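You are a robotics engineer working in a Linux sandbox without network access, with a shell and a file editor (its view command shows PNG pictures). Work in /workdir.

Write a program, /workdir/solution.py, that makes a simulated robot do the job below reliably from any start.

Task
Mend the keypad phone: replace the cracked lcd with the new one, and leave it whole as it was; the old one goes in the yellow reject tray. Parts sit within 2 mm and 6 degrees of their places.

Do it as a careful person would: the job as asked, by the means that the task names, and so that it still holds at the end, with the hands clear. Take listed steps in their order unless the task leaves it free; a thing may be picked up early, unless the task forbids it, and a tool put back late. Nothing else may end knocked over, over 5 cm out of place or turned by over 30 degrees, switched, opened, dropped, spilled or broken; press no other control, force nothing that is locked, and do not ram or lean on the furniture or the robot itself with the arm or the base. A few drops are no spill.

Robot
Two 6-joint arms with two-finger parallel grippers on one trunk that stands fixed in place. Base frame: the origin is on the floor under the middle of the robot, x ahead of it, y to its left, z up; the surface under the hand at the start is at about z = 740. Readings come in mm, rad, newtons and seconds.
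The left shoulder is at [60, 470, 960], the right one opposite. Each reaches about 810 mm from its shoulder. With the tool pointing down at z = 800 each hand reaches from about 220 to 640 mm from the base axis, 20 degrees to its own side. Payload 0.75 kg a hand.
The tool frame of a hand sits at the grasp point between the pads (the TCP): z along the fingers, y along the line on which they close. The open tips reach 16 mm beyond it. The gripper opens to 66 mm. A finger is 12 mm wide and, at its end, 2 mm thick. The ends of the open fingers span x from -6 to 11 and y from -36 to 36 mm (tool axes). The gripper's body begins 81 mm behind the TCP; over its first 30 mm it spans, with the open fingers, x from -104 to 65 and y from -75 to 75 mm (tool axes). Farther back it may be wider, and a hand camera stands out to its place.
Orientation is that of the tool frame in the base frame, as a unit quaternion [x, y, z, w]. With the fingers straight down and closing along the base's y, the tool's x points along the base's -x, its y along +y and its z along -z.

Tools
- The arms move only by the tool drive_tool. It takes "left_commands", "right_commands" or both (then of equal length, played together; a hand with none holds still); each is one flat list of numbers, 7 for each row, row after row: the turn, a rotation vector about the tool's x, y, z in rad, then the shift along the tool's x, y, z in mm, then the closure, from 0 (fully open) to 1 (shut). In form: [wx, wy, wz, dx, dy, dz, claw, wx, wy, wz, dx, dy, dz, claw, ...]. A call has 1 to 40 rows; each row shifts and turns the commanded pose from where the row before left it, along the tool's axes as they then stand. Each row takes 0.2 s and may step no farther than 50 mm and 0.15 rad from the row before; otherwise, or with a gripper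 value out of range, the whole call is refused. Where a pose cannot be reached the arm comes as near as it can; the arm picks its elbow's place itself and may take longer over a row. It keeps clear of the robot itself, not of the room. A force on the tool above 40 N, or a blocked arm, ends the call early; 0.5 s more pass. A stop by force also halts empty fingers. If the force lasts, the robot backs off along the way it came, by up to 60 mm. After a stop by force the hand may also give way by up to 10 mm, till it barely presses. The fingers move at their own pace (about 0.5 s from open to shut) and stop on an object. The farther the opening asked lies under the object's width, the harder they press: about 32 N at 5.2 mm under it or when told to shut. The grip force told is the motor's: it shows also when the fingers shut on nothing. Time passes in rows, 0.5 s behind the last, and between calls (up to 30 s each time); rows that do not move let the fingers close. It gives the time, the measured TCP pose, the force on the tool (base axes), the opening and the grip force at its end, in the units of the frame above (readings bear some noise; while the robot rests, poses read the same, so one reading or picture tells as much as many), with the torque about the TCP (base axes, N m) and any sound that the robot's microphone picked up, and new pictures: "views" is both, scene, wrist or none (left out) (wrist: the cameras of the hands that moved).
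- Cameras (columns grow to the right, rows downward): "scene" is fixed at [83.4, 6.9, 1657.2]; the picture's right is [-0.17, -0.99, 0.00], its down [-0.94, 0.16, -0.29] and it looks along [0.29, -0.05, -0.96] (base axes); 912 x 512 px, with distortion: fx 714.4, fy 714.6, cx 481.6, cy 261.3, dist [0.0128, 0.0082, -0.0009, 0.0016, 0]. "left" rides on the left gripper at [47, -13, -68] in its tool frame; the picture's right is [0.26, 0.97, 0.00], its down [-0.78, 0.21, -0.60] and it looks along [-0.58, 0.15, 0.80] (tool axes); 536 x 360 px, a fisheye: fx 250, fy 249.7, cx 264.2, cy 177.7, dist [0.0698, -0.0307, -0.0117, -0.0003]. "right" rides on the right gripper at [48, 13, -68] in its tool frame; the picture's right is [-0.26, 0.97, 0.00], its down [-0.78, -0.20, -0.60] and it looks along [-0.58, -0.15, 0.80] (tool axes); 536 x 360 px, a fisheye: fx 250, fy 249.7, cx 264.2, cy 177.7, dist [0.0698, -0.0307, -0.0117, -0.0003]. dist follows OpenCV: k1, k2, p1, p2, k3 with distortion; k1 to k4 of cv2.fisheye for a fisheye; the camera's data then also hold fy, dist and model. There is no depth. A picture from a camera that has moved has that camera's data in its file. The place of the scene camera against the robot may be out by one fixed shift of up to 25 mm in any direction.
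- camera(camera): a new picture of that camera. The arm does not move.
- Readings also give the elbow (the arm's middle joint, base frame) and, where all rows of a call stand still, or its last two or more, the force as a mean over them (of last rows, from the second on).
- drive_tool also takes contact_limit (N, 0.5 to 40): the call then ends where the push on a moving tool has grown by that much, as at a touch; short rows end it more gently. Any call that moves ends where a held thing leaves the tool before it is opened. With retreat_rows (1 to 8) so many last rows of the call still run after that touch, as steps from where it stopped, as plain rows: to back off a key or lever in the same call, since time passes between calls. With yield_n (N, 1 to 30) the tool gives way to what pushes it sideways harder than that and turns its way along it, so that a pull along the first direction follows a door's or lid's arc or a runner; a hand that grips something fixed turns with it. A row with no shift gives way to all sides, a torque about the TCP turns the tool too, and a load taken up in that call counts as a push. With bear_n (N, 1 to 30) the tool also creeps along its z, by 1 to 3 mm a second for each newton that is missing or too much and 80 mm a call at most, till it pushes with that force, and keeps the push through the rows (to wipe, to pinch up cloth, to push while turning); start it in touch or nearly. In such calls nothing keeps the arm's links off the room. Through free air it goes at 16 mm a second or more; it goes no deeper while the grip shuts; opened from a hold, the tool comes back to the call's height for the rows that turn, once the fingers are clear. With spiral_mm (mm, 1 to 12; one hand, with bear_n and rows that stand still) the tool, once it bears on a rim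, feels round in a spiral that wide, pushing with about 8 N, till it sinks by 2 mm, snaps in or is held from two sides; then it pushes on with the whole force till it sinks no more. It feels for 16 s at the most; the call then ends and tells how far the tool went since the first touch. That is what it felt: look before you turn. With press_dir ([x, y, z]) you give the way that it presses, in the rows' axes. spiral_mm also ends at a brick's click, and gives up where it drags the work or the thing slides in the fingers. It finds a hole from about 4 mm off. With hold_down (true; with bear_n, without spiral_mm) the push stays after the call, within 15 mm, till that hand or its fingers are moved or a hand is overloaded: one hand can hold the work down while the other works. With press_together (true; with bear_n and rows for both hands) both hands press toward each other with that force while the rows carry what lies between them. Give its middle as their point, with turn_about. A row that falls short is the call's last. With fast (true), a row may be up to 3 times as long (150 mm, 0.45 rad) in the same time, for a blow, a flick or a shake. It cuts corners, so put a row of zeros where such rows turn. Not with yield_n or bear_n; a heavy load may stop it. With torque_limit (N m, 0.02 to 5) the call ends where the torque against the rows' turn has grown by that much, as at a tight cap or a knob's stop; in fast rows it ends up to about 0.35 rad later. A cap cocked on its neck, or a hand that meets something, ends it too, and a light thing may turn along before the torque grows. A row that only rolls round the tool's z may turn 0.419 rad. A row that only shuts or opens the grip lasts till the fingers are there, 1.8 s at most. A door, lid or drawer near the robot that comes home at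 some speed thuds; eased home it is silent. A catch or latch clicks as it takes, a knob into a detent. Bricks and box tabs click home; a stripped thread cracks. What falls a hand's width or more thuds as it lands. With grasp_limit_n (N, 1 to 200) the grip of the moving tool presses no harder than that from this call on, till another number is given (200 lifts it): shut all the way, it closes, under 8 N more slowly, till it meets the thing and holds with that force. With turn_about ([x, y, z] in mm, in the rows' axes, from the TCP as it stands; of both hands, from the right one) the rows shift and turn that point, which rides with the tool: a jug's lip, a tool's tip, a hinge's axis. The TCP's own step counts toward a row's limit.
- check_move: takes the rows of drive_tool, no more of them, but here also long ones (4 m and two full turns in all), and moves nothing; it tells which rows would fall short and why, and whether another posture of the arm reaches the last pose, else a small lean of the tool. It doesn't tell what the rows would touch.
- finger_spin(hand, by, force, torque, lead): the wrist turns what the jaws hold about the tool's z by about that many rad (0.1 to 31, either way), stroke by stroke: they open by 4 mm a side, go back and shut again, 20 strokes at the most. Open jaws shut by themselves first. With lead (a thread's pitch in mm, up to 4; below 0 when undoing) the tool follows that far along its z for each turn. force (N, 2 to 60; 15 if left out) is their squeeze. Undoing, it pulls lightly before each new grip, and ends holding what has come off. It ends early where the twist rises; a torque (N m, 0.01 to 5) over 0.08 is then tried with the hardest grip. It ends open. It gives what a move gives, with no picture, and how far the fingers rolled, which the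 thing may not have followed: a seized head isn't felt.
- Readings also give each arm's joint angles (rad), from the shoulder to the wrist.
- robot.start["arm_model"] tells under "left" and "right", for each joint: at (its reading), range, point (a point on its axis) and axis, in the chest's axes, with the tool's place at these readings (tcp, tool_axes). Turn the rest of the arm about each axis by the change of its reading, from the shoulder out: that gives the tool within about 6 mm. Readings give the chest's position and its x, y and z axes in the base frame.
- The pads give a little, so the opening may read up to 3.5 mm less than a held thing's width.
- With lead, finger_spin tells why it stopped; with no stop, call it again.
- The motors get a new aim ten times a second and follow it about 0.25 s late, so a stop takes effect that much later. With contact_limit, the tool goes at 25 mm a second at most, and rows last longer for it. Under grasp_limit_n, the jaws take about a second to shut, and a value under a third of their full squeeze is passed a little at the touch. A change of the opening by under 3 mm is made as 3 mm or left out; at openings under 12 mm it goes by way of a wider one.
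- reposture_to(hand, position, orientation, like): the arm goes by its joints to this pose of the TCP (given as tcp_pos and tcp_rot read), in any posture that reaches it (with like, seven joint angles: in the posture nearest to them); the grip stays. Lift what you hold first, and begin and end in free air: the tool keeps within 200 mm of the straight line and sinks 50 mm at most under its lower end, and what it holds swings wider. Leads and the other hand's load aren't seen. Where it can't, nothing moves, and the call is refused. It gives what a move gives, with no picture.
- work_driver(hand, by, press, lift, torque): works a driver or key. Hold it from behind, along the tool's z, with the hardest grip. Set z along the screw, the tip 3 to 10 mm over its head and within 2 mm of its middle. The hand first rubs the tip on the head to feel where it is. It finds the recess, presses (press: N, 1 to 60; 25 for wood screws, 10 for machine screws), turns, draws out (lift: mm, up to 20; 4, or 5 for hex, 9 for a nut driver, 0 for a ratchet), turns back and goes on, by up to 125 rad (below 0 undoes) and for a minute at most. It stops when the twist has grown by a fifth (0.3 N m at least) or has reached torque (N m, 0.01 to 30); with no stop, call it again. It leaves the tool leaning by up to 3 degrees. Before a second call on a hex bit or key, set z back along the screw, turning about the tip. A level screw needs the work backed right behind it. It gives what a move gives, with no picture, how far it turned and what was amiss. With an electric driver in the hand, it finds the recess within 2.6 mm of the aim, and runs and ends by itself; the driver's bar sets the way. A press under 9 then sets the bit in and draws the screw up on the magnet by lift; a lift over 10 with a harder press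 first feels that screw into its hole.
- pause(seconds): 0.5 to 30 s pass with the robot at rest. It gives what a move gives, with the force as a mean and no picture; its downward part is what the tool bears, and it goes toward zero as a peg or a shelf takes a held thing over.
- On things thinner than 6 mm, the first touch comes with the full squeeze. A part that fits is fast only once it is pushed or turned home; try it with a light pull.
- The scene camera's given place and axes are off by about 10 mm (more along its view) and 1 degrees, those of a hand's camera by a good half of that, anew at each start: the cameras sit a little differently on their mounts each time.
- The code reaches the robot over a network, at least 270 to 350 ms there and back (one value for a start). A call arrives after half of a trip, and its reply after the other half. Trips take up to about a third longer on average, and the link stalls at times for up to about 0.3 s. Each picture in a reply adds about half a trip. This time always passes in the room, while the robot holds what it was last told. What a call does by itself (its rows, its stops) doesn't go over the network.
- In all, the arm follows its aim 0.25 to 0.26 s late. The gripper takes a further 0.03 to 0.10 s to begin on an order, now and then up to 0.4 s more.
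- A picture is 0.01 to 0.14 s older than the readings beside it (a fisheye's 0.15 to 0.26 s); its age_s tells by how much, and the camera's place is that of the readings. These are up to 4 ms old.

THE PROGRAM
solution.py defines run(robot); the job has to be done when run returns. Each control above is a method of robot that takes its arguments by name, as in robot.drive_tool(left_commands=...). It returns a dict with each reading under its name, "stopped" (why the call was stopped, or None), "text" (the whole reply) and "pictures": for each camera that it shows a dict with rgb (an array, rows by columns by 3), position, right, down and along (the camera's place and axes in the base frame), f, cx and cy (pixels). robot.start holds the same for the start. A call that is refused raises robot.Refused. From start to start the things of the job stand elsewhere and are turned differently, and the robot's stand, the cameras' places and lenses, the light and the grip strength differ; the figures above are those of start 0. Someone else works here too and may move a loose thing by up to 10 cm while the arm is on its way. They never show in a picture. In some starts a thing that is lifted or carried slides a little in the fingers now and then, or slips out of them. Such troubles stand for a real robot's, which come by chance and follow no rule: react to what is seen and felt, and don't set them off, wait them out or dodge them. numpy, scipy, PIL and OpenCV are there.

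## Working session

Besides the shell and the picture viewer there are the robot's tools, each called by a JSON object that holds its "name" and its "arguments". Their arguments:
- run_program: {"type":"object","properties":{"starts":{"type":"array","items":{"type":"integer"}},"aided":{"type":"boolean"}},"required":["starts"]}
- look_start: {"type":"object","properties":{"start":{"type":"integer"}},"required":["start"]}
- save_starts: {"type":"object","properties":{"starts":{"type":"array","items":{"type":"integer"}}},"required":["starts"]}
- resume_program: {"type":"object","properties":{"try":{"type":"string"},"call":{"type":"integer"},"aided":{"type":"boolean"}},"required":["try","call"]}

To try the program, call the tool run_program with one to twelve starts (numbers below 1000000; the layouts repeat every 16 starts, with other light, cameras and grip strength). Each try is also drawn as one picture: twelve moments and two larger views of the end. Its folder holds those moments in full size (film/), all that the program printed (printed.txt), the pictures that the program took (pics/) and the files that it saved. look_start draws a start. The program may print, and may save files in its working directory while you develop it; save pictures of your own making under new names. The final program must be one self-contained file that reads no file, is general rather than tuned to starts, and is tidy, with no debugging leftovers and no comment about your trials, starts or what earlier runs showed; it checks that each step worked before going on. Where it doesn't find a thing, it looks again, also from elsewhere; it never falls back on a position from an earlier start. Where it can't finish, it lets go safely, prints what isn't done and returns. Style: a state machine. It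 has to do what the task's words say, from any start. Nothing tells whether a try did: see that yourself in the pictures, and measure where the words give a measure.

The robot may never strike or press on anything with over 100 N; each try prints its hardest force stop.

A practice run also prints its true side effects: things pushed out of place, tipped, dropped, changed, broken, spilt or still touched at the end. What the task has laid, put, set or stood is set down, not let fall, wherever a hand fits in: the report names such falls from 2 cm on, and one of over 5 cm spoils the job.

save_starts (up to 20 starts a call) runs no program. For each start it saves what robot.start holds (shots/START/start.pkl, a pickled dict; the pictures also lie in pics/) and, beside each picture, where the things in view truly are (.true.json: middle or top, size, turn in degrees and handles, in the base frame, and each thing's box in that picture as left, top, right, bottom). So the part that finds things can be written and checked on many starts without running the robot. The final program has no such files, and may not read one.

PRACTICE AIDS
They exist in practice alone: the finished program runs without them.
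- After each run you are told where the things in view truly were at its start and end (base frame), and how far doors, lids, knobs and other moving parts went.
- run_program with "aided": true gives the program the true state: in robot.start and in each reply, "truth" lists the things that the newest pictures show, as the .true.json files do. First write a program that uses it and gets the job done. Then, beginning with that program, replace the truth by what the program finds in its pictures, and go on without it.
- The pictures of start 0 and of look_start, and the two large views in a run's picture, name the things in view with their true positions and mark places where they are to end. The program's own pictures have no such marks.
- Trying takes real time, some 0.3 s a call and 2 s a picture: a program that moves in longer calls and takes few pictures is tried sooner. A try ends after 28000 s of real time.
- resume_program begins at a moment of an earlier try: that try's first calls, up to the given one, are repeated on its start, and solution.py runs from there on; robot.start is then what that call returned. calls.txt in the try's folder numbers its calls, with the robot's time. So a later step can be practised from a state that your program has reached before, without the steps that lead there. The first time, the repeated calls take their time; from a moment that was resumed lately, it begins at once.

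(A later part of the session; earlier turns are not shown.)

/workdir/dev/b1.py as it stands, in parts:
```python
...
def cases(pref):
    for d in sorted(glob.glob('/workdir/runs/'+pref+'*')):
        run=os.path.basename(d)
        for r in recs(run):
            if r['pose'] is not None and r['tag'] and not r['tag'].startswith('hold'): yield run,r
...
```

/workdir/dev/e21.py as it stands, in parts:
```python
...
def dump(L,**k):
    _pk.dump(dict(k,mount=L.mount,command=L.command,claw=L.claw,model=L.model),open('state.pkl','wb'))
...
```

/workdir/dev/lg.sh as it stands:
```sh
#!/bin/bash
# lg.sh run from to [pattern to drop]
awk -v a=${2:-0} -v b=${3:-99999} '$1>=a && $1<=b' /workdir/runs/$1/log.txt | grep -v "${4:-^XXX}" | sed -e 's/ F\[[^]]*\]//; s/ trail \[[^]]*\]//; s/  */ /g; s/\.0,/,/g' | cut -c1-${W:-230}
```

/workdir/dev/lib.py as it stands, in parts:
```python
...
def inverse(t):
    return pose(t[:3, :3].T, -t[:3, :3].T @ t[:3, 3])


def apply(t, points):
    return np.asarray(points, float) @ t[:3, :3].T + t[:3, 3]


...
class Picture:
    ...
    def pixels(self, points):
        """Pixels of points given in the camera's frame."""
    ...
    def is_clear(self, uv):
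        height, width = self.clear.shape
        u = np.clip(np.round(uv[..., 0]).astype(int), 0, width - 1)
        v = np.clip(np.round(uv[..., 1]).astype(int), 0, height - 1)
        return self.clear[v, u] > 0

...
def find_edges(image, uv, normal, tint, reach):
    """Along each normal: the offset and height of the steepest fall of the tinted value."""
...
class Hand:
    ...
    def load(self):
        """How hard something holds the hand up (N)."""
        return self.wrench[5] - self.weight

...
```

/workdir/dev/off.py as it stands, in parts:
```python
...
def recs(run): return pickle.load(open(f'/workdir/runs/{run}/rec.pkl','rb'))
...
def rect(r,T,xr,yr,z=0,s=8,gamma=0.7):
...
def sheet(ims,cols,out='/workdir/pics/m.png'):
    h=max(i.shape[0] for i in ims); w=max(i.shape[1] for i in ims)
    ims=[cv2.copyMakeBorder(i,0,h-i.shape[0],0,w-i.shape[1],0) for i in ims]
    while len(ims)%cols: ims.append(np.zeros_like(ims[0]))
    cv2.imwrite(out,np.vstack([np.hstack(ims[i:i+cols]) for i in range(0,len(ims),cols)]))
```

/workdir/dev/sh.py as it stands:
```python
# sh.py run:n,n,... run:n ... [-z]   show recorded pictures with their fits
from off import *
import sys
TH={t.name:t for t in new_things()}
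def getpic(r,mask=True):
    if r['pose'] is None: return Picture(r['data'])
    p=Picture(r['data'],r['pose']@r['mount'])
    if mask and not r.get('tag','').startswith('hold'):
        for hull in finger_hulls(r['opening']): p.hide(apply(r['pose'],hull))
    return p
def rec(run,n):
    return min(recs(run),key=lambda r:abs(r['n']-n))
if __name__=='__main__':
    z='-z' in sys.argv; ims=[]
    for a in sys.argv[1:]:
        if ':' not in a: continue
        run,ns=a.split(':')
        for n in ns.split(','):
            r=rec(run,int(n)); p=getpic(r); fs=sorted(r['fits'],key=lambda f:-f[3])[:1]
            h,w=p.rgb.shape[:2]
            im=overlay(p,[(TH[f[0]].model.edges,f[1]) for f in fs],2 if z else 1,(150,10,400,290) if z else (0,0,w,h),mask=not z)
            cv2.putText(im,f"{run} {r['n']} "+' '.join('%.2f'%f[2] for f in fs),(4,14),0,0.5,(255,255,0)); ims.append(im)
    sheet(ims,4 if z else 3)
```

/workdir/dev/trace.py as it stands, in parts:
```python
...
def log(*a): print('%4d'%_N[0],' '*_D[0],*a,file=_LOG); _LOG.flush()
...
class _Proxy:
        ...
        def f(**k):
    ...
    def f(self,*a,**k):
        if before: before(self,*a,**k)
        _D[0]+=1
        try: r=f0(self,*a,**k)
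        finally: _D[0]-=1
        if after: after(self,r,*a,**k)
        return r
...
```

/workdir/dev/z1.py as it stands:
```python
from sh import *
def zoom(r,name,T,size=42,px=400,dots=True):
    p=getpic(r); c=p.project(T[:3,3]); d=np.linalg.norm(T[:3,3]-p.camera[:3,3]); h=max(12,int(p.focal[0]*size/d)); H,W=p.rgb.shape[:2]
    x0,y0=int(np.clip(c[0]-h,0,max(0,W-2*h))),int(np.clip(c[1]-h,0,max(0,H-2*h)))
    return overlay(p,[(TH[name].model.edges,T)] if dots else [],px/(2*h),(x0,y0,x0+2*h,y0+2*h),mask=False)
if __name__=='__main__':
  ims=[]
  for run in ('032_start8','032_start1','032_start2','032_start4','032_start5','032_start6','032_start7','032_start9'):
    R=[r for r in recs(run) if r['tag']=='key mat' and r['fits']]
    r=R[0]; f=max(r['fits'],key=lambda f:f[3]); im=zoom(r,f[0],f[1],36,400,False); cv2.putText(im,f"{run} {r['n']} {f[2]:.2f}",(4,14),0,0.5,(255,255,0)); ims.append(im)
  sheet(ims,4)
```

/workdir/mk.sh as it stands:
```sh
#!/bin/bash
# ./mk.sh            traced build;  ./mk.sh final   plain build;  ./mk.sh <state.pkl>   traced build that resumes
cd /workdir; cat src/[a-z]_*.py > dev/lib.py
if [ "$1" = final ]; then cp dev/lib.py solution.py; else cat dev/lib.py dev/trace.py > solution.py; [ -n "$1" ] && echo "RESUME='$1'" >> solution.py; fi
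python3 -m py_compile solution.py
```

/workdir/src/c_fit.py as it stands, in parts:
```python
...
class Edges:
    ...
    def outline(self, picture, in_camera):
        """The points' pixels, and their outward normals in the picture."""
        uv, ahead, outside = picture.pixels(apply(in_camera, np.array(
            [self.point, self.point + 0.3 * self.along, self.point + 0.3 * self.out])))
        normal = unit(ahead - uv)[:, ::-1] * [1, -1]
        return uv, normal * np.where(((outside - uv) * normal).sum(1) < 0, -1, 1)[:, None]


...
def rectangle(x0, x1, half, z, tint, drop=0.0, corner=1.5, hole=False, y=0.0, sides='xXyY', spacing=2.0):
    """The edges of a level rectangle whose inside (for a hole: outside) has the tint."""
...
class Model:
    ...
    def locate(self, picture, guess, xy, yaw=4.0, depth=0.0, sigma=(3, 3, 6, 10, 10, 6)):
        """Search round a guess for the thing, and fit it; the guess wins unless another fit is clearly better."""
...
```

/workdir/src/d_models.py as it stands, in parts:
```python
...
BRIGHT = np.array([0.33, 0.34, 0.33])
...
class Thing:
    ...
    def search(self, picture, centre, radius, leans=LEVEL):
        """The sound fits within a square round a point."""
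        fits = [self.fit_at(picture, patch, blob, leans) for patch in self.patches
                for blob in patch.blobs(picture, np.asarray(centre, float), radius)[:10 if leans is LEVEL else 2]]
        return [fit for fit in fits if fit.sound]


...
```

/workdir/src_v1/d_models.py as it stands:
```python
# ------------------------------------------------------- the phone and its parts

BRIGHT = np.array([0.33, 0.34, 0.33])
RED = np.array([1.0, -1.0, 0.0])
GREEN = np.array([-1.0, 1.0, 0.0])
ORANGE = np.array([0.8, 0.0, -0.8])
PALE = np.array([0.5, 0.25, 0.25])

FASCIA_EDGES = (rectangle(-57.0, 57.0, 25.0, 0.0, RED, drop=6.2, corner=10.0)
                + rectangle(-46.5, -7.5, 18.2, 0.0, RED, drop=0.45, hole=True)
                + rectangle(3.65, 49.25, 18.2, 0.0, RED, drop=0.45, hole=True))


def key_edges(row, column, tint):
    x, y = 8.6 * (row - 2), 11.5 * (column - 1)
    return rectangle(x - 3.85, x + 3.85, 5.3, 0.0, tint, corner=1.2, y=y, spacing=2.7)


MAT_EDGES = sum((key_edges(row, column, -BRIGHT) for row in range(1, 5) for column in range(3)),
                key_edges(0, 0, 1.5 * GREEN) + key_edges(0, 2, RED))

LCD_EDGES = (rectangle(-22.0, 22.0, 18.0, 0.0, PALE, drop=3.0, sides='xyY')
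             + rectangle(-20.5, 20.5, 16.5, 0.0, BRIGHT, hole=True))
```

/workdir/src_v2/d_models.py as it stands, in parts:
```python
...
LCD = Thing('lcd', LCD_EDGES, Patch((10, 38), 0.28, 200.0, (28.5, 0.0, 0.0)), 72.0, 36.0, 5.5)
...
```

```bash
cd /workdir && W=200 dev/lg.sh 032_start6 130 260 'fly\|land'
```

```text
 130 SIGHT cracked LCD 0.74/116 0.27/37x 0.50/68x off 2.4 [376.9 55.5 767.8] yaw -83.2 rp [3.3 -2.7] tips [22.1 6.3 65.6] seat [2.8 0.2 -2.7] yaw 11.0 rp [2.9 -3.5] TRUE [376, 50, 770.0] y-90.0 t0 [76
 130 PICK cracked LCD right tilt -16 strain [570.2 40.0]
 133 SIGHT cracked LCD 0.83/129 off 3.2 [374.7 58.6 770.5] yaw -83.0 rp [3.1 -2.9] tips [5.3 -0.8 9.3] seat [-0.1 -2.3 -0.0] yaw 11.2 rp [2.7 -3.8] TRUE [376, 50, 770.0] y-90.0 t0 [767, 772.0]
 137 sink True r [373.3 57.8 786.0] op 47.9 miss [0.5 0.5 0.0][0.4 -0.3 -0.2] load -1.6
 138 SIGHT cracked LCD 0.85/133 off 0.3 [374.7 58.8 770.7] yaw -82.9 rp [3.2 -3.0] tips [0.7 -0.8 -1.1] seat [-0.4 -2.3 0.2] yaw 11.3 rp [2.8 -3.9] TRUE [376, 50, 770.0] y-90.0 t0 [767, 772.0]
 139 open 0.0 r [373.7 58.2 786.1] op 34.7 33.0
 140 !! ['heard: pop']
 140 lift r [372.7 57.8 798.2] op 34.7 by [-1.0 -0.4 12.1][-0.6 0.4 0.0]
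 141 HOLD cracked LCD 0.75/117 [-0.9 0.0 0.9] yaw -0.2 rp [0.4 0.9] seat [-0.8 -3.4 14.1] yaw 11.2 rp [2.8 -3.9] TRUE [375, 50, 784.0] y-90.0 t0 [781, 786.0]
 143 SIGHT tray 1.00/57 off 3.5 [346.8 -137.2 760.8] yaw -90.7 rp [2.5 -2.8] tips [1.6 7.8 40.4] TRUE [346, -138, 751.0] y-99.0 t0 [740, 762.0]
 143 LOWER cracked LCD [355.5 -136.1 748.2] yaw -136.0 rp [3.2 -0.1]
 150 sink True r [353.5 -136.4 769.2] op 34.7 miss [0.3 -0.2 -0.5][-0.3 0.3 -0.2] load 0.1
 155 touch True r [353.5 -136.5 764.2] op 34.7 part [355.3 -135.9 748.8] yaw -135.9 rp [3.3 0.5] load 5.3
 158 lift r [352.8 -137.0 783.1] op 46.6 by [-0.7 -0.5 18.8][-0.1 0.2 0.0]
 159 SIGHT cracked LCD 0.87/136 off 1.6 [356.8 -137.0 748.4] yaw -136.0 rp [3.6 -0.5] tips [2.0 -0.8 18.7] TRUE [351, -146, 746.0] y-145.0 t0 [744, 749.0]
 159 ===== fit_lcd t 276.0 wall 195 cpu 26
 164 SIGHT new LCD 0.94/146 0.92/144 off 0.5 [337.8 268.6 755.9] yaw -129.8 rp [0.7 1.2] tips [-1.4 3.2 74.2] TRUE [333, 262, 754.0] y-126.0 t0 [752, 757.0]
 164 PICK new LCD left tilt 0 strain [340.0 -92.5]
 167 SIGHT new LCD 0.88/137 off 1.0 [337.2 268.7 756.7] yaw -129.8 rp [0.1 1.1] tips [-1.8 -0.5 12.3] TRUE [333, 262, 754.0] y-126.0 t0 [752, 757.0]
 172 sink True l [333.2 266.9 770.0] op 47.9 miss [1.5 -1.2 0.4][-0.1 -0.3 -0.2] load -0.1
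 173 SIGHT new LCD 0.89/139 off 0.6 [337.2 268.2 756.7] yaw -129.9 rp [-0.0 0.8] tips [-0.3 -2.2 -2.7] TRUE [333, 262, 754.0] y-126.0 t0 [752, 757.0]
 174 open 0.0 l [333.1 266.7 770.0] op 35.0 33.2
 175 lift l [332.7 268.0 788.1] op 35.0 by [-0.4 1.3 18.1][0.6 -0.1 0.0]
 176 HOLD new LCD 0.85/132 [0.5 -0.1 3.4] yaw -0.3 rp [3.6 -0.4] TRUE [331, 264, 774.0] y-126.0 t4 [770, 778.0]
 179 HOLD new LCD 0.82/128 [0.4 -0.1 3.4] yaw -0.2 rp [3.8 -0.4] seat [-1.8 -0.6 10.5] yaw 0.0 rp [0.0 0.7] TRUE [375, 52, 780.0] y-90.0 t1 [777, 783.0]
 185 sink True l [378.5 55.9 786.4] op 35.0 miss [-0.9 -1.2 -0.4][0.1 -0.0 0.0] load -0.7
 185 settle_in
 186 . [-0.4 -0.3 1.9] yaw -0.1 rp [-0.0 0.0] load -0.9 F [-0.7 1.7 2.0] op 35.0
 187 . [-0.3 -0.2 1.3] yaw -0.1 rp [-0.0 0.0] load 0.6 F [-1.8 4.0 3.5] op 35.0
 188 . [-0.2 -0.1 1.1] yaw -0.0 rp [-0.0 0.0] load 1.8 F [-6.2 7.6 4.7] op 35.0
 189 . [0.1 0.2 1.1] yaw -0.0 rp [-0.0 0.0] load 3.0 F [-6.1 8.7 5.9] op 35.0
 189 press_home
 190 . [0.4 0.3 0.8] yaw -0.0 rp [-0.0 0.0] load 5.3 F [-3.8 6.1 8.2] op 35.0
 191 . [0.6 0.6 0.7] yaw -0.0 rp [0.2 -0.1] load 7.6 F [-5.2 7.5 10.5] op 35.0
 192 . [0.7 0.7 0.6] yaw 0.1 rp [0.2 -0.1] load 10.0 F [-6.8 9.4 12.9] op 35.0
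 193 . [0.8 0.9 0.6] yaw 0.1 rp [0.2 -0.1] load 13.0 F [-4.6 7.9 15.9] op 35.0
 194 . [0.8 0.9 0.4] yaw 0.1 rp [0.2 -0.1] load 18.0 F [-2.2 5.0 20.9] op 35.0
 195 . [0.8 0.9 0.4] yaw -0.0 rp [0.3 -0.3] load 18.1 F [-4.1 5.6 21.0] op 35.0
 196 . [0.8 0.9 0.4] yaw -0.0 rp [0.3 -0.3] load 20.0 F [-2.3 4.9 22.9] op 35.0
 197 . [0.7 0.9 0.4] yaw 0.1 rp [0.4 -0.4] load 21.0 F [-7.1 11.2 23.9] op 35.0
 198 . [0.7 0.9 0.4] yaw 0.1 rp [0.4 -0.4] load 21.7 F [-8.1 10.9 24.6] op 35.0
 199 . [0.7 1.0 0.3] yaw 0.1 rp [0.4 -0.4] load 25.2 F [-5.4 6.8 28.1] op 35.0
 200 HOLD new LCD 0.86/134 [0.3 -0.1 3.5] yaw -0.2 rp [3.7 -0.6] seat [0.7 1.0 0.4] yaw 0.2 rp [0.2 -0.7] TRUE [376, 49, 771.0] y-90.0 t0 [768, 773.0]
 203 lift l [379.2 55.4 801.2] op 46.9 by [0.3 1.0 17.0][0.0 0.3 0.0]
 204 SIGHT new LCD 0.90/140 off 1.3 [376.7 58.4 771.4] yaw -94.0 rp [0.3 0.7] tips [-0.9 2.1 14.4] seat [-0.1 -0.3 0.8] yaw 0.2 rp [0.1 -0.3] TRUE [376, 50, 771.0] y-90.0 t0 [768, 773.0]
 204 ===== fit_mat t 347.1 wall 233 cpu 27
 208 SIGHT key mat 0.77/151 0.77/151 off 1.5 [296.5 40.8 742.7] yaw -94.2 rp [0.0 -0.7] tips [0.5 2.7 73.0] TRUE [295, 39, 744.0] y-90.0 t0 [740, 747.0]
 208 PICK key mat left tilt 0 strain [490.7 -32.9]
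 211 SIGHT key mat 1.00/196 off 1.3 [296.4 40.9 743.9] yaw -94.3 rp [0.7 -0.6] tips [0.5 -1.0 11.4] TRUE [295, 39, 744.0] y-90.0 t0 [740, 747.0]
 216 sink True l [296.1 36.8 757.4] op 47.9 miss [-0.1 0.6 -0.4][0.2 -0.1 0.0] load 1.1
 217 SIGHT key mat 0.93/182 off 0.4 [296.0 40.7 744.1] yaw -94.3 rp [0.5 -0.7] tips [0.4 0.5 -2.9] TRUE [295, 39, 744.0] y-90.0 t0 [740, 747.0]
 218 open 0.0 l [296.1 38.3 756.7] op 33.7 33.2
 219 lift l [296.6 37.5 772.8] op 33.7 by [0.5 -0.8 16.1][-0.3 -0.2 -0.2]
 220 HOLD key mat 0.91/179 [-0.3 0.1 3.5] yaw 0.0 rp [0.2 0.0] TRUE [296, 40, 760.0] y-90.0 t0 [756, 764.0]
 223 HOLD key mat 0.94/185 [-0.2 0.1 3.5] yaw 0.1 rp [-0.0 0.3] seat [0.4 2.4 12.0] yaw 0.5 rp [0.5 -0.0] TRUE [378, 3, 784.0] y-90.0 t0 [780, 787.0]
 227 sink True l [376.0 1.7 787.4] op 33.7 miss [0.8 -1.0 0.1][-0.5 -0.4 0.5] load 0.1
 227 settle_in
 228 . [0.3 -0.4 1.1] yaw 0.0 rp [-0.4 0.4] load 0.5 F [-7.3 10.9 2.2] op 33.7
 229 . [0.6 -0.0 0.8] yaw 0.0 rp [-0.3 0.3] load 3.1 F [1.2 -1.1 4.8] op 33.7
 230 . [0.5 0.6 0.3] yaw 0.0 rp [-0.3 0.3] load 5.1 F [3.9 -5.1 6.8] op 33.7
 231 . [0.4 0.6 0.2] yaw 0.0 rp [-0.2 0.2] load 4.6 F [4.2 -7.1 6.3] op 33.7
 232 . [0.3 0.5 0.2] yaw 0.0 rp [-0.1 0.1] load 2.6 F [6.6 -9.2 4.3] op 33.7
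 233 . [0.2 0.4 0.2] yaw 0.0 rp [0.2 -0.3] load 3.9 F [7.5 -10.3 5.6] op 33.7
 233 press_home
 234 . [0.3 0.3 0.2] yaw 0.0 rp [0.2 -0.3] load 1.4 F [6.2 -9.3 3.1] op 33.7
 235 . [0.2 0.3 0.1] yaw 0.0 rp [0.2 -0.3] load 4.2 F [5.8 -9.3 5.9] op 33.7
 236 . [0.2 0.3 0.2] yaw 0.0 rp [0.2 -0.3] load 3.8 F [3.4 -4.2 5.5] op 33.7
 237 . [0.2 0.3 0.1] yaw 0.0 rp [0.2 -0.3] load 4.8 F [1.0 -0.8 6.5] op 33.7
 238 . [0.2 0.0 -0.1] yaw 0.0 rp [0.3 -0.3] load 2.6 F [-3.5 6.0 4.3] op 33.7
 239 . [0.2 0.0 -0.1] yaw 0.0 rp [0.3 -0.3] load 3.5 F [-1.8 4.1 5.2] op 33.7
 240 . [0.1 -0.0 0.0] yaw 0.0 rp [-0.1 -0.2] load 3.0 F [-4.8 9.1 4.7] op 33.7
 241 . [0.1 -0.0 0.0] yaw 0.0 rp [-0.0 -0.1] load 4.7 F [-4.0 6.4 6.4] op 33.7
 242 . [0.3 0.1 -0.1] yaw 0.0 rp [-0.0 -0.1] load 5.7 F [-4.7 6.4 7.4] op 33.7
 243 . [0.4 0.3 -0.2] yaw 0.0 rp [-0.0 -0.1] load 8.2 F [-5.9 8.1 9.9] op 33.7
 244 HOLD key mat 0.93/183 [-0.2 0.1 3.4] yaw 0.0 rp [-0.1 0.6] seat [0.5 0.4 -0.2] yaw -0.0 rp [-0.1 0.3] TRUE [376, 3, 772.0] y-90.0 t0 [768, 775.0]
 247 lift l [375.6 -0.5 801.1] op 45.9 by [-1.5 0.4 15.3][0.3 0.4 -0.0]
 248 SIGHT key mat 0.95/187 off 1.3 [377.5 3.2 773.0] yaw -94.4 rp [0.2 -0.3] tips [0.8 -1.6 12.5] seat [1.1 0.3 1.1] yaw -0.0 rp [-0.1 0.1] TRUE [376, 3, 773.0] y-90.0 t0 [769, 776.0]
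 248 ===== fit_fascia t 410.6 wall 271 cpu 29
 252 SIGHT fascia 0.99/260 0.99/260 off 0.8 [274.1 150.8 745.0] yaw -94.4 rp [1.2 0.4] tips [3.2 1.1 75.2] TRUE [272, 149, 743.0] y-90.0 t0 [740, 747.0]
 252 PICK fascia left tilt 0 strain [385.7 -37.2]
 255 SIGHT fascia 0.97/260 off 0.9 [273.3 150.9 745.6] yaw -94.4 rp [0.7 0.4] tips [-0.5 1.0 11.3] TRUE [272, 149, 743.0] y-90.0 t0 [740, 747.0]
 259 sink True l [271.4 148.2 757.2] op 59.8 miss [1.5 -0.9 -0.5][-0.3 -0.3 0.2] load -2.0
 260 SIGHT fascia 0.99/260 off 0.2 [273.2 150.9 745.6] yaw -94.5 rp [0.6 0.5] tips [-0.7 -1.3 -4.3] TRUE [272, 149, 743.0] y-90.0 t0 [740, 747.0]
```

```bash
cd /workdir && grep -n "is_paper" -B12 -A8 src_v4/d_models.py | sed -n 20,70p; cat dev/t23.py | head -30; ls shots
```

```text
88-
89-    top is the height at which it is looked for, and footprint what it takes up of the table.
--
116-                        for start in starts), key=lambda fit: fit.count)
117-
118-        guesses = spread_around(shift(*blob), 2.0 + slack, 1.0 + slack / 2, np.arange(0.0, 360.0, 4.0))
119-        fit = best_from(best_guesses(picture, self.edges, guesses @ shift(*-np.array(self.patch.place)),
120-                                     blur=np.clip(1.2 * picture.focal[0] / distance, 0.8, 3.0)))
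121-        return best_from([fit.pose, fit.pose @ turn('z', 180.0)])
122-
123-    def search(self, picture, centre, radius):
124-        """The fits within a square round a point, leaving out pictures of the thing on paper."""
125-        surface, found = Surface(picture), []
126-        ring = self.rim(max(12.0, 45.0 - self.width / 2))
127-        for blob in self.patch.blobs(picture, np.asarray(centre, float), radius)[:10]:
128:            if not surface.is_paper(blob + ring):
129-                fit = self.fit_at(picture, blob)
130:                if self.agrees(picture, fit) and not surface.is_paper(apply(fit.pose, ring)):
131-                    found.append(fit)
132-        return found
133-
134-
135-class Part(Thing):
136-    """A part of the phone, which is grasped across its width, between two depths under its top.
137-
138-    snaps tells whether it clicks home, and push is the most that it is pressed with. seat is its
from off import *
import time,json,glob,sys
TR={}
for s in range(16):
    T={}
    for f in glob.glob(f'/workdir/shots/{s}/pics/*.true.json'):
        for t in json.load(open(f))['things']: T[t['name']]=t
    TR[s]=T
def true(s,n):
    t=TR[s%16].get(n)
    if t is None: return None
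    return lying(*t['centre'][:2],t['foot_top_z'][1],t['yaw'])@shift(-7 if 'lcd' in n else 0,0,0)
if __name__=='__main__':
  for s in(0,1,2,3,4,5,10,12):
    S=pickle.load(open(f'/workdir/shots/{s}/start.pkl','rb'))
    for r in pickle.load(open(f'/workdir/runs/021_start{s}/sv.pkl','rb')):
        p=Picture(r['data']); out=[]; t0=time.time()
        if r['pose'] is not None:
            for h in finger_hulls(66): p.hide(apply(r['pose'],h),6)
        for th,n,top in((FASCIA,'fascia',774),(MAT,'key mat',775),(LCD,'new lcd',757),(TRAY,'reject tray',762)):
            T=true(s,n)
            for f in th.candidates(p,np.array([420.,0]),450,top):
                d=inverse(T)@f.pose if T is not None else np.eye(4); ok=np.hypot(*d[:2,3])<60
                if ok or f.share>0.4: out.append(f"{n[:5] if ok else '!!'+n[:5]} {f.share:.2f}/{f.count} {np.hypot(*d[:2,3]):.0f},{d[2,3]:.0f} y{yaw_of(d):.0f}")
        print(s,r['tag'],'%.1fs'%(time.time()-t0),' | '.join(out))
0
1
10
11
12
13
14
15
2
3
4
5
6
7
8
9
```

View /workdir/runs/032_start5/film.png

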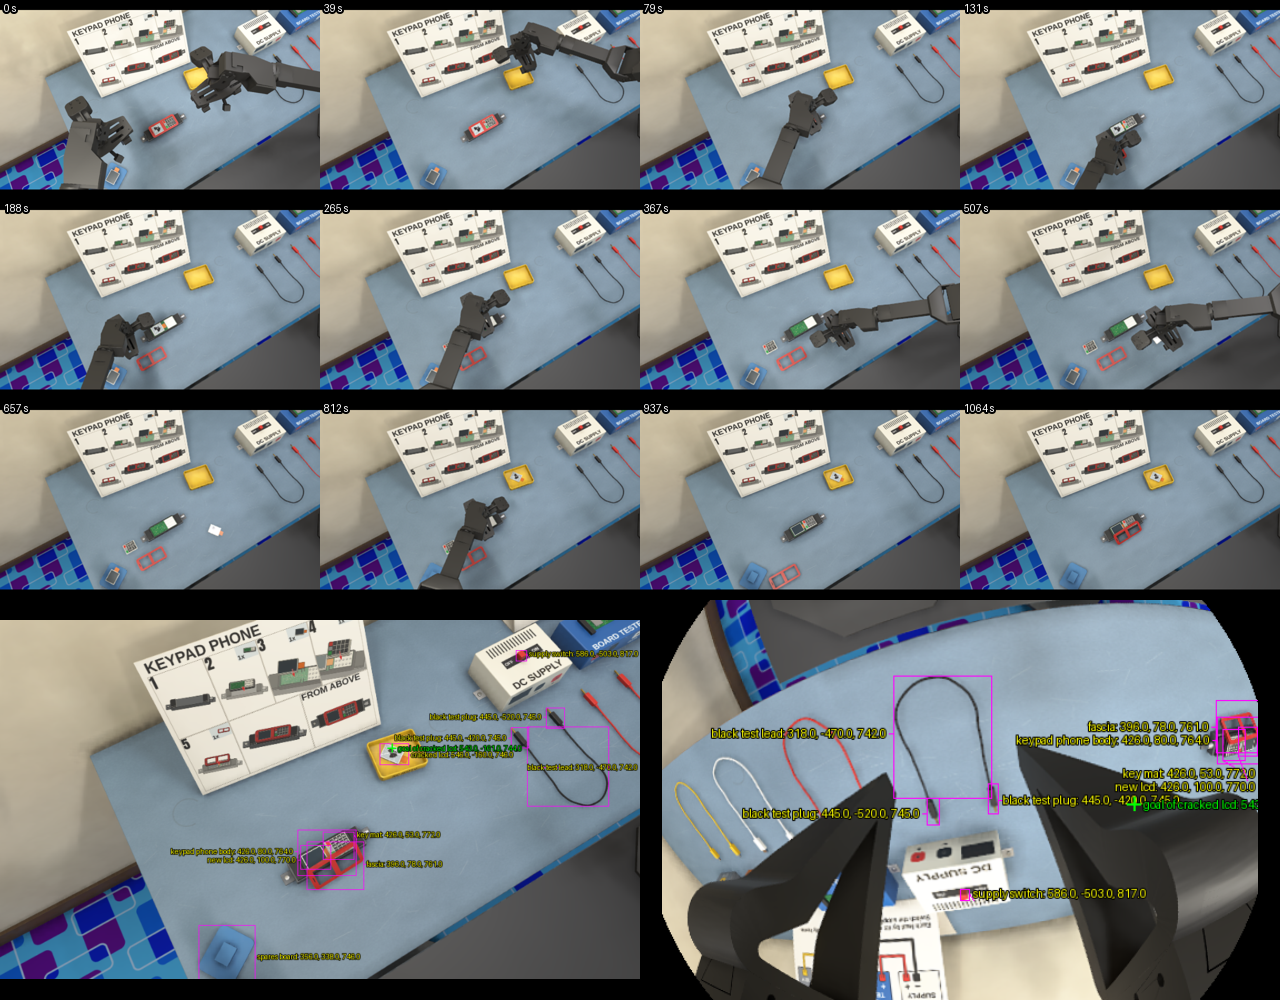

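```bash
cd /workdir && ./mk.sh final && cd dev && cat > z2.py <<'EOF'
from z1 import *
ims=[]
for run,ns in (('032_start4',(97,100,105)),('032_start9',(95,121)),('032_start6',(107,110,115))):
    for n in ns:
        r=rec(run,n); f=max(r['fits'],key=lambda f:f[3]); im=zoom(r,f[0],f[1],70,400,False); cv2.putText(im,f"{run} {r['n']} {f[0]} {f[2]:.2f}",(4,14),0,0.5,(255,255,0)); ims.append(im)
sheet(ims,4)
EOF
python3 z2.py
```

```text
(no output)
```

View /workdir/pics/m.png

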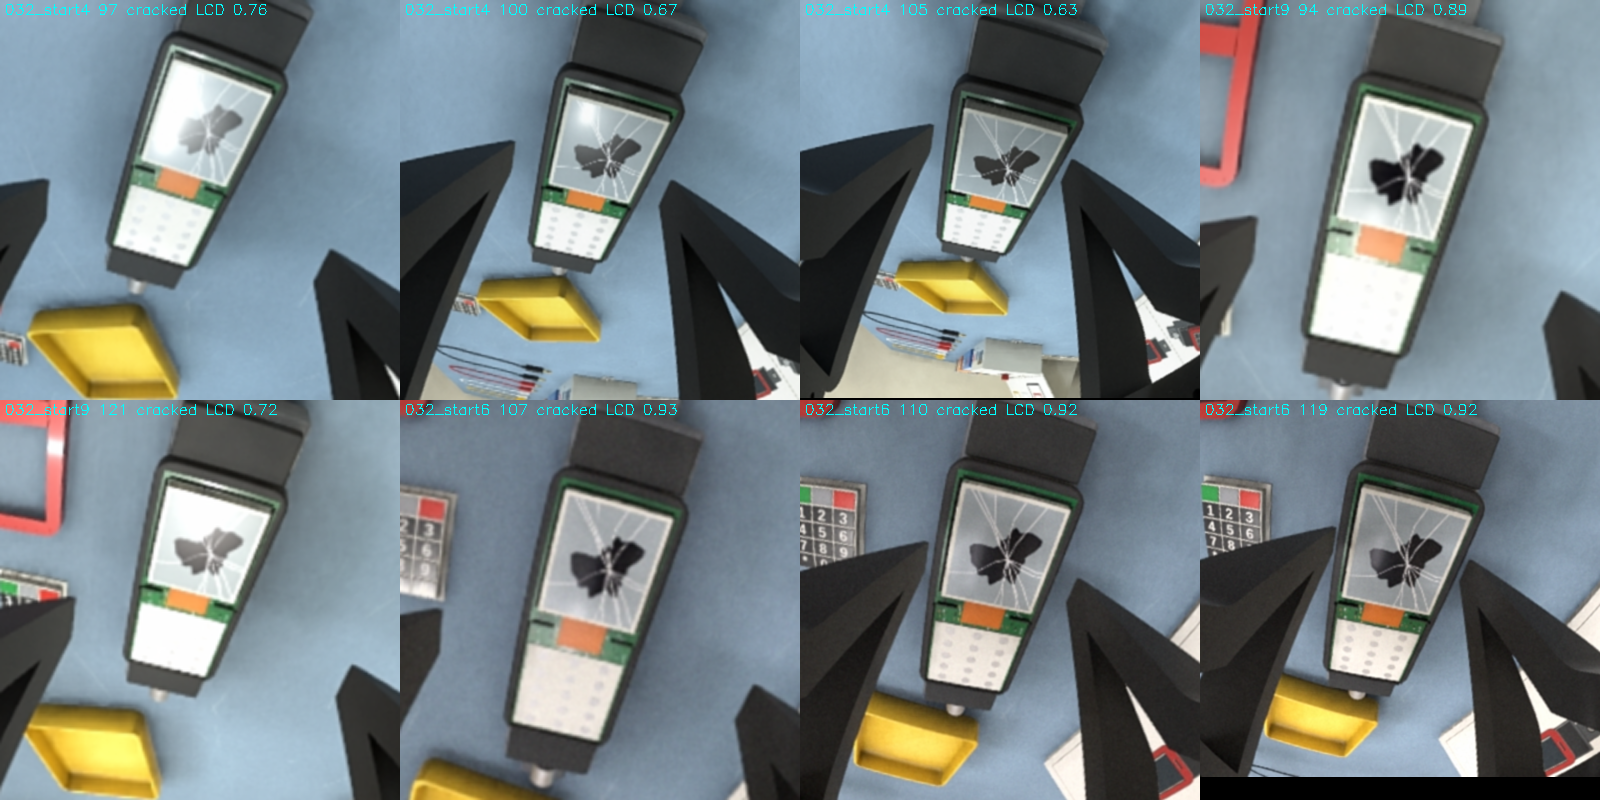

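```bash
cd /workdir/dev && cat > z3.py <<'EOF'
from b1 import *
th=TH['cracked LCD']; V=[]
for run,r in cases('03[012]'):
    if r['tag']!='cracked LCD' or not r['fits'] or r['part']: continue
    old=max(r['fits'],key=lambda f:f[3])
    if old[1][2,3]<760 or old[2]<0.85: continue
    V.append((run,r,old[1]))
print(len(V))
ims=[]
for run,r,T in V[::max(1,len(V)//6)][:6]:
    im=rect(r,T,(-35,90),(-30,30),z=-4.8,s=6,gamma=1.0); cv2.putText(im,f"{run} {r['n']}",(40,34),0,0.5,(255,255,0)); ims.append(im)
sheet(ims,2)
pickle.dump([(run,r['n'],T) for run,r,T in V],open('inphone.pkl','wb'))
EOF
python3 z3.py
```

```text
59
```

View /workdir/pics/m.png

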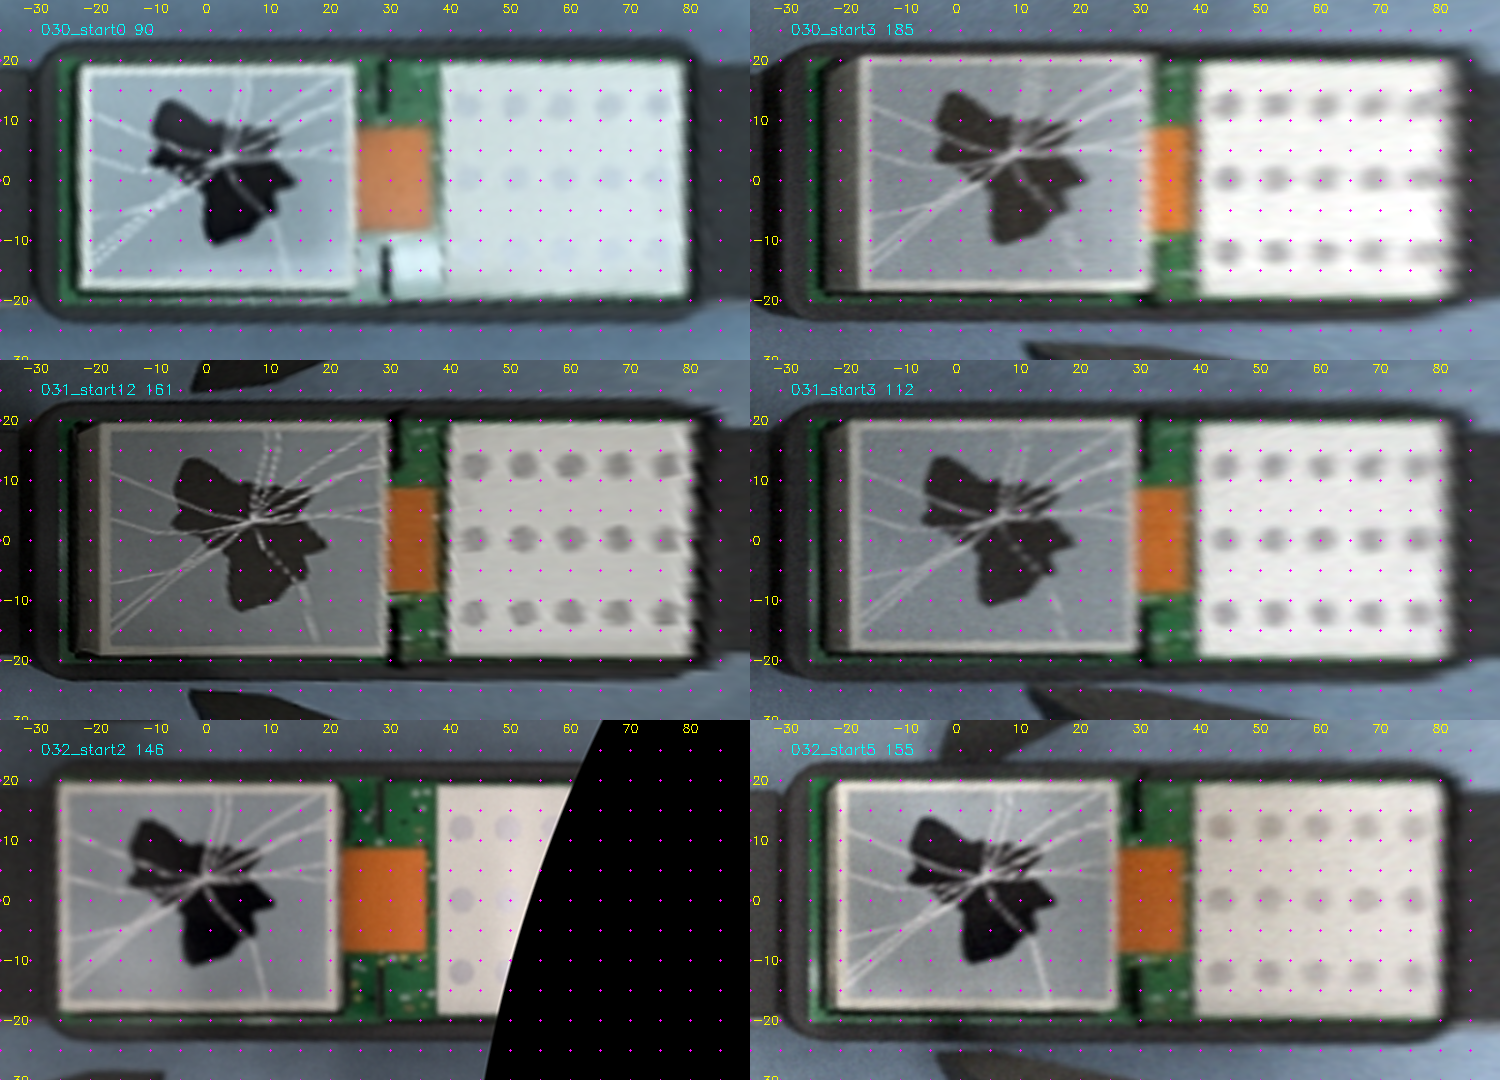

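```bash
cd /workdir/dev && cat > z4.py <<'EOF'
from b1 import *
from scipy.optimize import least_squares
th=TH['cracked LCD']; V=pickle.load(open('inphone.pkl','rb')); RR={run:recs(run) for run in {v[0] for v in V}}
P=[]
for run,n,T in V:
    r=[r for r in RR[run] if r['n']==n][0]; p=getpic(r)
    if np.linalg.norm(T[:3,3]-p.camera[:3,3])>115: continue
    f=th.model.locate(p,T,2,1,1); P.append((p,f.pose))
print(len(P))
def E(q): return rectangle(q[0],q[1],q[2],q[3],BRIGHT,corner=3.0,spacing=3.0)
q=np.array([38.3,80,19.3,-4.4]); n=len(E(q))
def pts(q):
    e=E(np.array([38.3,80,19.3,-4.4])).point.copy(); e[:,0]=q[0]+(e[:,0]-38.3)/(80-38.3)*(q[1]-q[0]); e[:,1]*=q[2]/19.3; e[:,2]=q[3]; return e
for it in range(2):
    D=[]
    for p,T in P:
        e=E(np.array([38.3,80,19.3,-4.4])); e.point=pts(q); c=inverse(p.camera)@T; uv,nr=e.outline(p,c); o,h=find_edges(p.rgb,uv,nr,e.tint,4); ok=p.is_clear(uv)&(h>20)
        D.append((p,c,ok,(uv+o[:,None]*nr)[ok],nr[ok]))
    f=lambda q: np.concatenate([((p.pixels(apply(c,pts(q)[ok]))-g)*nr).sum(1) for p,c,ok,g,nr in D])
    s=least_squares(f,q,loss='soft_l1',f_scale=0.5); q=s.x; print(q,np.percentile(abs(s.fun),[50,90,99]))
EOF
python3 z4.py
```

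```text
46
[38.07 78.2  19.18 -3.78] [0.16 0.49 1.65]
[38.07 78.21 19.18 -3.78] [0.16 0.5  1.74]
```

```bash
cd /workdir && python3 - <<'EOF'
import glob,re
for f in sorted(glob.glob('runs/03[012]*/log.txt')):
    L=open(f).read().split('\n')
    for i,l in enumerate(L):
        if ' open 0.0 ' in l:
            s=[x for x in L[max(0,i-3):i] if 'SIGHT' in x]; h=[x for x in L[i:i+6] if 'HOLD' in x]
            if s and h and 'new LCD' in s[-1]:
                print(f.split('/')[1],l.split()[0],re.search(r'tips (\[.*?\])',s[-1]).group(1),re.search(r'op (\S+)',l).group(1),re.search(r'(\[.*?\] yaw \S+ rp \[.*?\])',h[0]).group(1))
EOF
```

```text
031_start0 208 [0.3 0.5 -2.2] 34.8 [-0.1 0.1 2.8] yaw 0.0 rp [0.7 0.4]
031_start12 209 [-1.7 -1.9 -1.0] 34.9 [1.7 0.2 2.2] yaw 0.3 rp [-4.0 -0.1]
031_start12 323 [-0.8 -1.3 -1.1] 34.6 [0.8 0.0 1.4] yaw 0.2 rp [0.1 -0.2]
031_start13 174 [-1.2 0.3 -1.3] 34.7 [1.5 0.1 1.8] yaw -0.0 rp [0.3 0.1]
031_start3 155 [-0.6 -0.9 -2.2] 34.7 [0.7 0.2 3.1] yaw 0.1 rp [-2.9 -0.7]
032_start1 199 [0.6 -0.9 -2.6] 34.8 [-0.3 0.1 2.9] yaw -0.0 rp [-0.5 -0.0]
032_start4 163 [-0.7 0.3 -1.0] 34.9 [0.4 0.1 1.1] yaw 0.1 rp [0.1 -0.4]
032_start4 247 [-1.8 -0.3 -1.5] 34.9 [1.5 0.1 1.6] yaw -0.1 rp [-0.2 -0.5]
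032_start4 335 [-1.0 0.2 -1.1] 34.9 [1.1 0.1 1.5] yaw 0.2 rp [0.2 -0.1]
032_start4 422 [0.5 0.8 -1.0] 34.9 [-0.4 0.1 1.4] yaw 0.1 rp [0.2 0.0]
032_start4 504 [-1.0 -0.4 -1.8] 34.9 [1.0 0.1 2.1] yaw 0.1 rp [-0.1 0.1]
032_start4 598 [0.4 0.9 -1.3] 34.9 [-0.5 0.1 1.8] yaw 0.2 rp [-0.1 0.2]
032_start4 688 [-1.0 -0.3 -1.4] 34.9 [0.9 0.1 1.6] yaw -0.0 rp [-0.0 -0.1]
032_start5 391 [1.6 1.4 -1.9] 34.8 [-2.1 0.2 2.1] yaw -0.0 rp [0.1 -0.2]
032_start6 174 [-0.3 -2.2 -2.7] 35.0 [0.5 -0.1 3.4] yaw -0.3 rp [3.6 -0.4]
032_start7 183 [0.0 1.1 -2.6] 34.8 [-0.1 -0.0 3.4] yaw -0.1 rp [1.0 -0.1]
```

```bash
cd /workdir && W=220 dev/lg.sh 032_start5 205 262 'land\|sink'; cd dev; python3 sh.py 032_start5:219,223,227,231,286,290
```

```text
 209 SIGHT cracked LCD 0.89/139 off 0.2 [331.6 -5.5 743.4] yaw -89.8 rp [0.8 0.3] tips [-0.5 -0.9 -1.7] TRUE [333, -17, 742.0] y-90.0 t0 [740, 745.0]
 210 open 0.0 r [331.1 -1.5 758.0] op 34.8 32.9
 211 lift r [331.3 -0.9 771.1] op 34.8 by [0.2 0.6 13.1][-0.4 0.2 0.0]
 212 HOLD cracked LCD 0.86/134 [0.6 0.1 1.9] yaw -0.1 rp [0.2 0.3] TRUE [334, -15, 757.0] y-90.0 t0 [755, 760.0]
 213 !! stopped in row 5 (right hand): the held thing left the tool; the commanded pose is now the measured one ['stopped in row 5 (right hand): the held thing left the tool; the commanded pose is now the measured one']
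 213 MISHAP the cracked LCD slipped out of the fingers 
 213 ===== recover t 378.6 wall 232 cpu 26
 215 lift r [331.1 -41.6 828.8] op 0.0 by [1.1 1.8 21.9][0.0 -0.0 0.1]
 215 ===== reject_lcd t 382.2 wall 233 cpu 26
 216 fly r [543.7 -158.2 860.4] op 0.0 goal [544.5 -160.7 866.7] floor 834 strain [576.5 48.3]
 219 SIGHT tray 1.00/99 1.00/99 off 0.6 [544.4 -158.7 760.3] yaw -99.9 rp [1.4 -0.0] tips [2.9 0.0 66.1] TRUE [543, -161, 751.0] y-100.0 t0 [740, 762.0]
 220 fly r [333.0 -49.0 852.8] op 66.0 goal [329.4 -48.1 851.9] floor 834 strain [497.0 19.3]
 222 SIGHT cracked LCD 0.12/18x 0.22/33x off inf [330.0 -45.8 745.5] yaw -104.7 rp [0.4 -0.8] tips [4.8 5.0 74.1] TRUE [323, -25, 742.0] y-83.0 t0 [740, 745.0]
 223 fly r [317.5 -78.1 876.9] op 66.0 goal [321.1 -79.8 889.7] floor 834 strain [473.4 19.3]
 225 SIGHT cracked LCD 0.06/10x 0.21/29x off inf [330.0 -45.8 745.5] yaw -104.7 rp [0.4 -0.8] tips [37.9 -2.8 106.3] TRUE [323, -25, 742.0] y-83.0 t0 [740, 745.0]
 226 fly r [288.5 -27.3 900.5] op 66.0 goal [288.7 -25.6 902.8] floor 834 strain [507.0 13.1]
 228 SIGHT cracked LCD 0.08/11x 0.18/27x off inf [330.0 -45.8 745.5] yaw -104.7 rp [0.4 -0.8] tips [-4.7 -43.6 121.6] TRUE [323, -25, 742.0] y-83.0 t0 [740, 745.0]
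 229 fly r [374.8 -51.9 899.4] op 66.0 goal [375.8 -48.5 902.8] floor 834 strain [530.8 22.7]
 231 SIGHT cracked LCD 0.04/5x 0.49/76x off inf [330.0 -45.8 745.5] yaw -104.7 rp [0.4 -0.8] tips [-4.0 47.0 121.8] TRUE [323, -25, 742.0] y-83.0 t0 [740, 745.0]
 231 MISHAP the cracked LCD is not where it was 
 231 ===== recover t 415.9 wall 258 cpu 31
 231 ===== reject_lcd t 415.9 wall 258 cpu 31
 232 fly r [543.0 -163.0 857.7] op 66.0 goal [544.0 -161.1 866.7] floor 834 strain [572.1 48.6]
 234 SIGHT tray 1.00/103 1.00/103 off 0.5 [544.4 -158.2 760.2] yaw -99.9 rp [1.7 -0.2] tips [6.9 2.0 64.9] TRUE [543, -161, 751.0] y-100.0 t0 [740, 762.0]
 235 fly r [227.7 -426.9 1031.4] op 66.0 goal [230.0 -430.0 1030.0] floor 844 strain [322.8 -13.8]
 239 fly l [326.4 135.5 956.2] op 15.8 goal [330.0 130.0 960.0] floor 844 strain [432.2 59.1]
 241 fly l [230.8 428.9 1029.5] op 15.8 goal [230.0 430.0 1030.0] floor 844 strain [322.7 13.0]
 242 fly r [330.8 -132.0 958.4] op 16.2 goal [330.0 -130.0 960.0] floor 844 strain [437.2 -59.2]
 244 fly r [230.7 -424.7 1033.2] op 16.2 goal [230.0 -430.0 1030.0] floor 844 strain [325.1 -14.1]
 245 fly l [286.3 132.8 958.5] op 15.8 goal [290.0 130.0 960.0] floor 844 strain [461.7 54.3]
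 247 fly l [230.4 429.0 1033.8] op 15.8 goal [230.0 430.0 1030.0] floor 844 strain [325.6 12.6]
 248 fly r [290.1 -131.1 958.7] op 16.2 goal [290.0 -130.0 960.0] floor 844 strain [464.6 -54.0]
 250 fly r [231.6 -422.5 1033.3] op 16.2 goal [230.0 -430.0 1030.0] floor 844 strain [325.7 -14.9]
 251 fly l [324.3 294.1 921.0] op 15.8 goal [330.0 290.0 920.0] floor 844 strain [331.7 37.1]
 253 fly l [224.4 427.7 1028.8] op 15.8 goal [230.0 430.0 1030.0] floor 844 strain [319.6 13.7]
 254 fly r [327.9 -292.4 921.5] op 16.2 goal [330.0 -290.0 920.0] floor 844 strain [333.3 -37.2]
 256 fly r [230.2 -426.8 1031.8] op 16.2 goal [230.0 -430.0 1030.0] floor 844 strain [323.9 -13.7]
 257 fly l [327.1 61.4 876.2] op 15.8 goal [330.0 60.0 880.0] floor 844 strain [476.1 62.0]
 258 survey 0.19/25x 0.87/117 0.36/49x 0.62/84 0.44/68x 0.64/86 0.20/27x 0.33/20x 0.64/98 0.26/35x 0.40/54x 0.66/65 0.59/79x cracked LCD[305.5 3.7 772.5] yaw -87.9 rp [0.0 -0.0]
 259 fly l [226.3 427.7 1026.7] op 15.8 goal [230.0 430.0 1030.0] floor 844 strain [318.1 13.5]
 260 fly r [306.6 0.2 876.7] op 16.2 goal [305.6 1.3 878.9] floor 834 strain [533.2 30.0]
```

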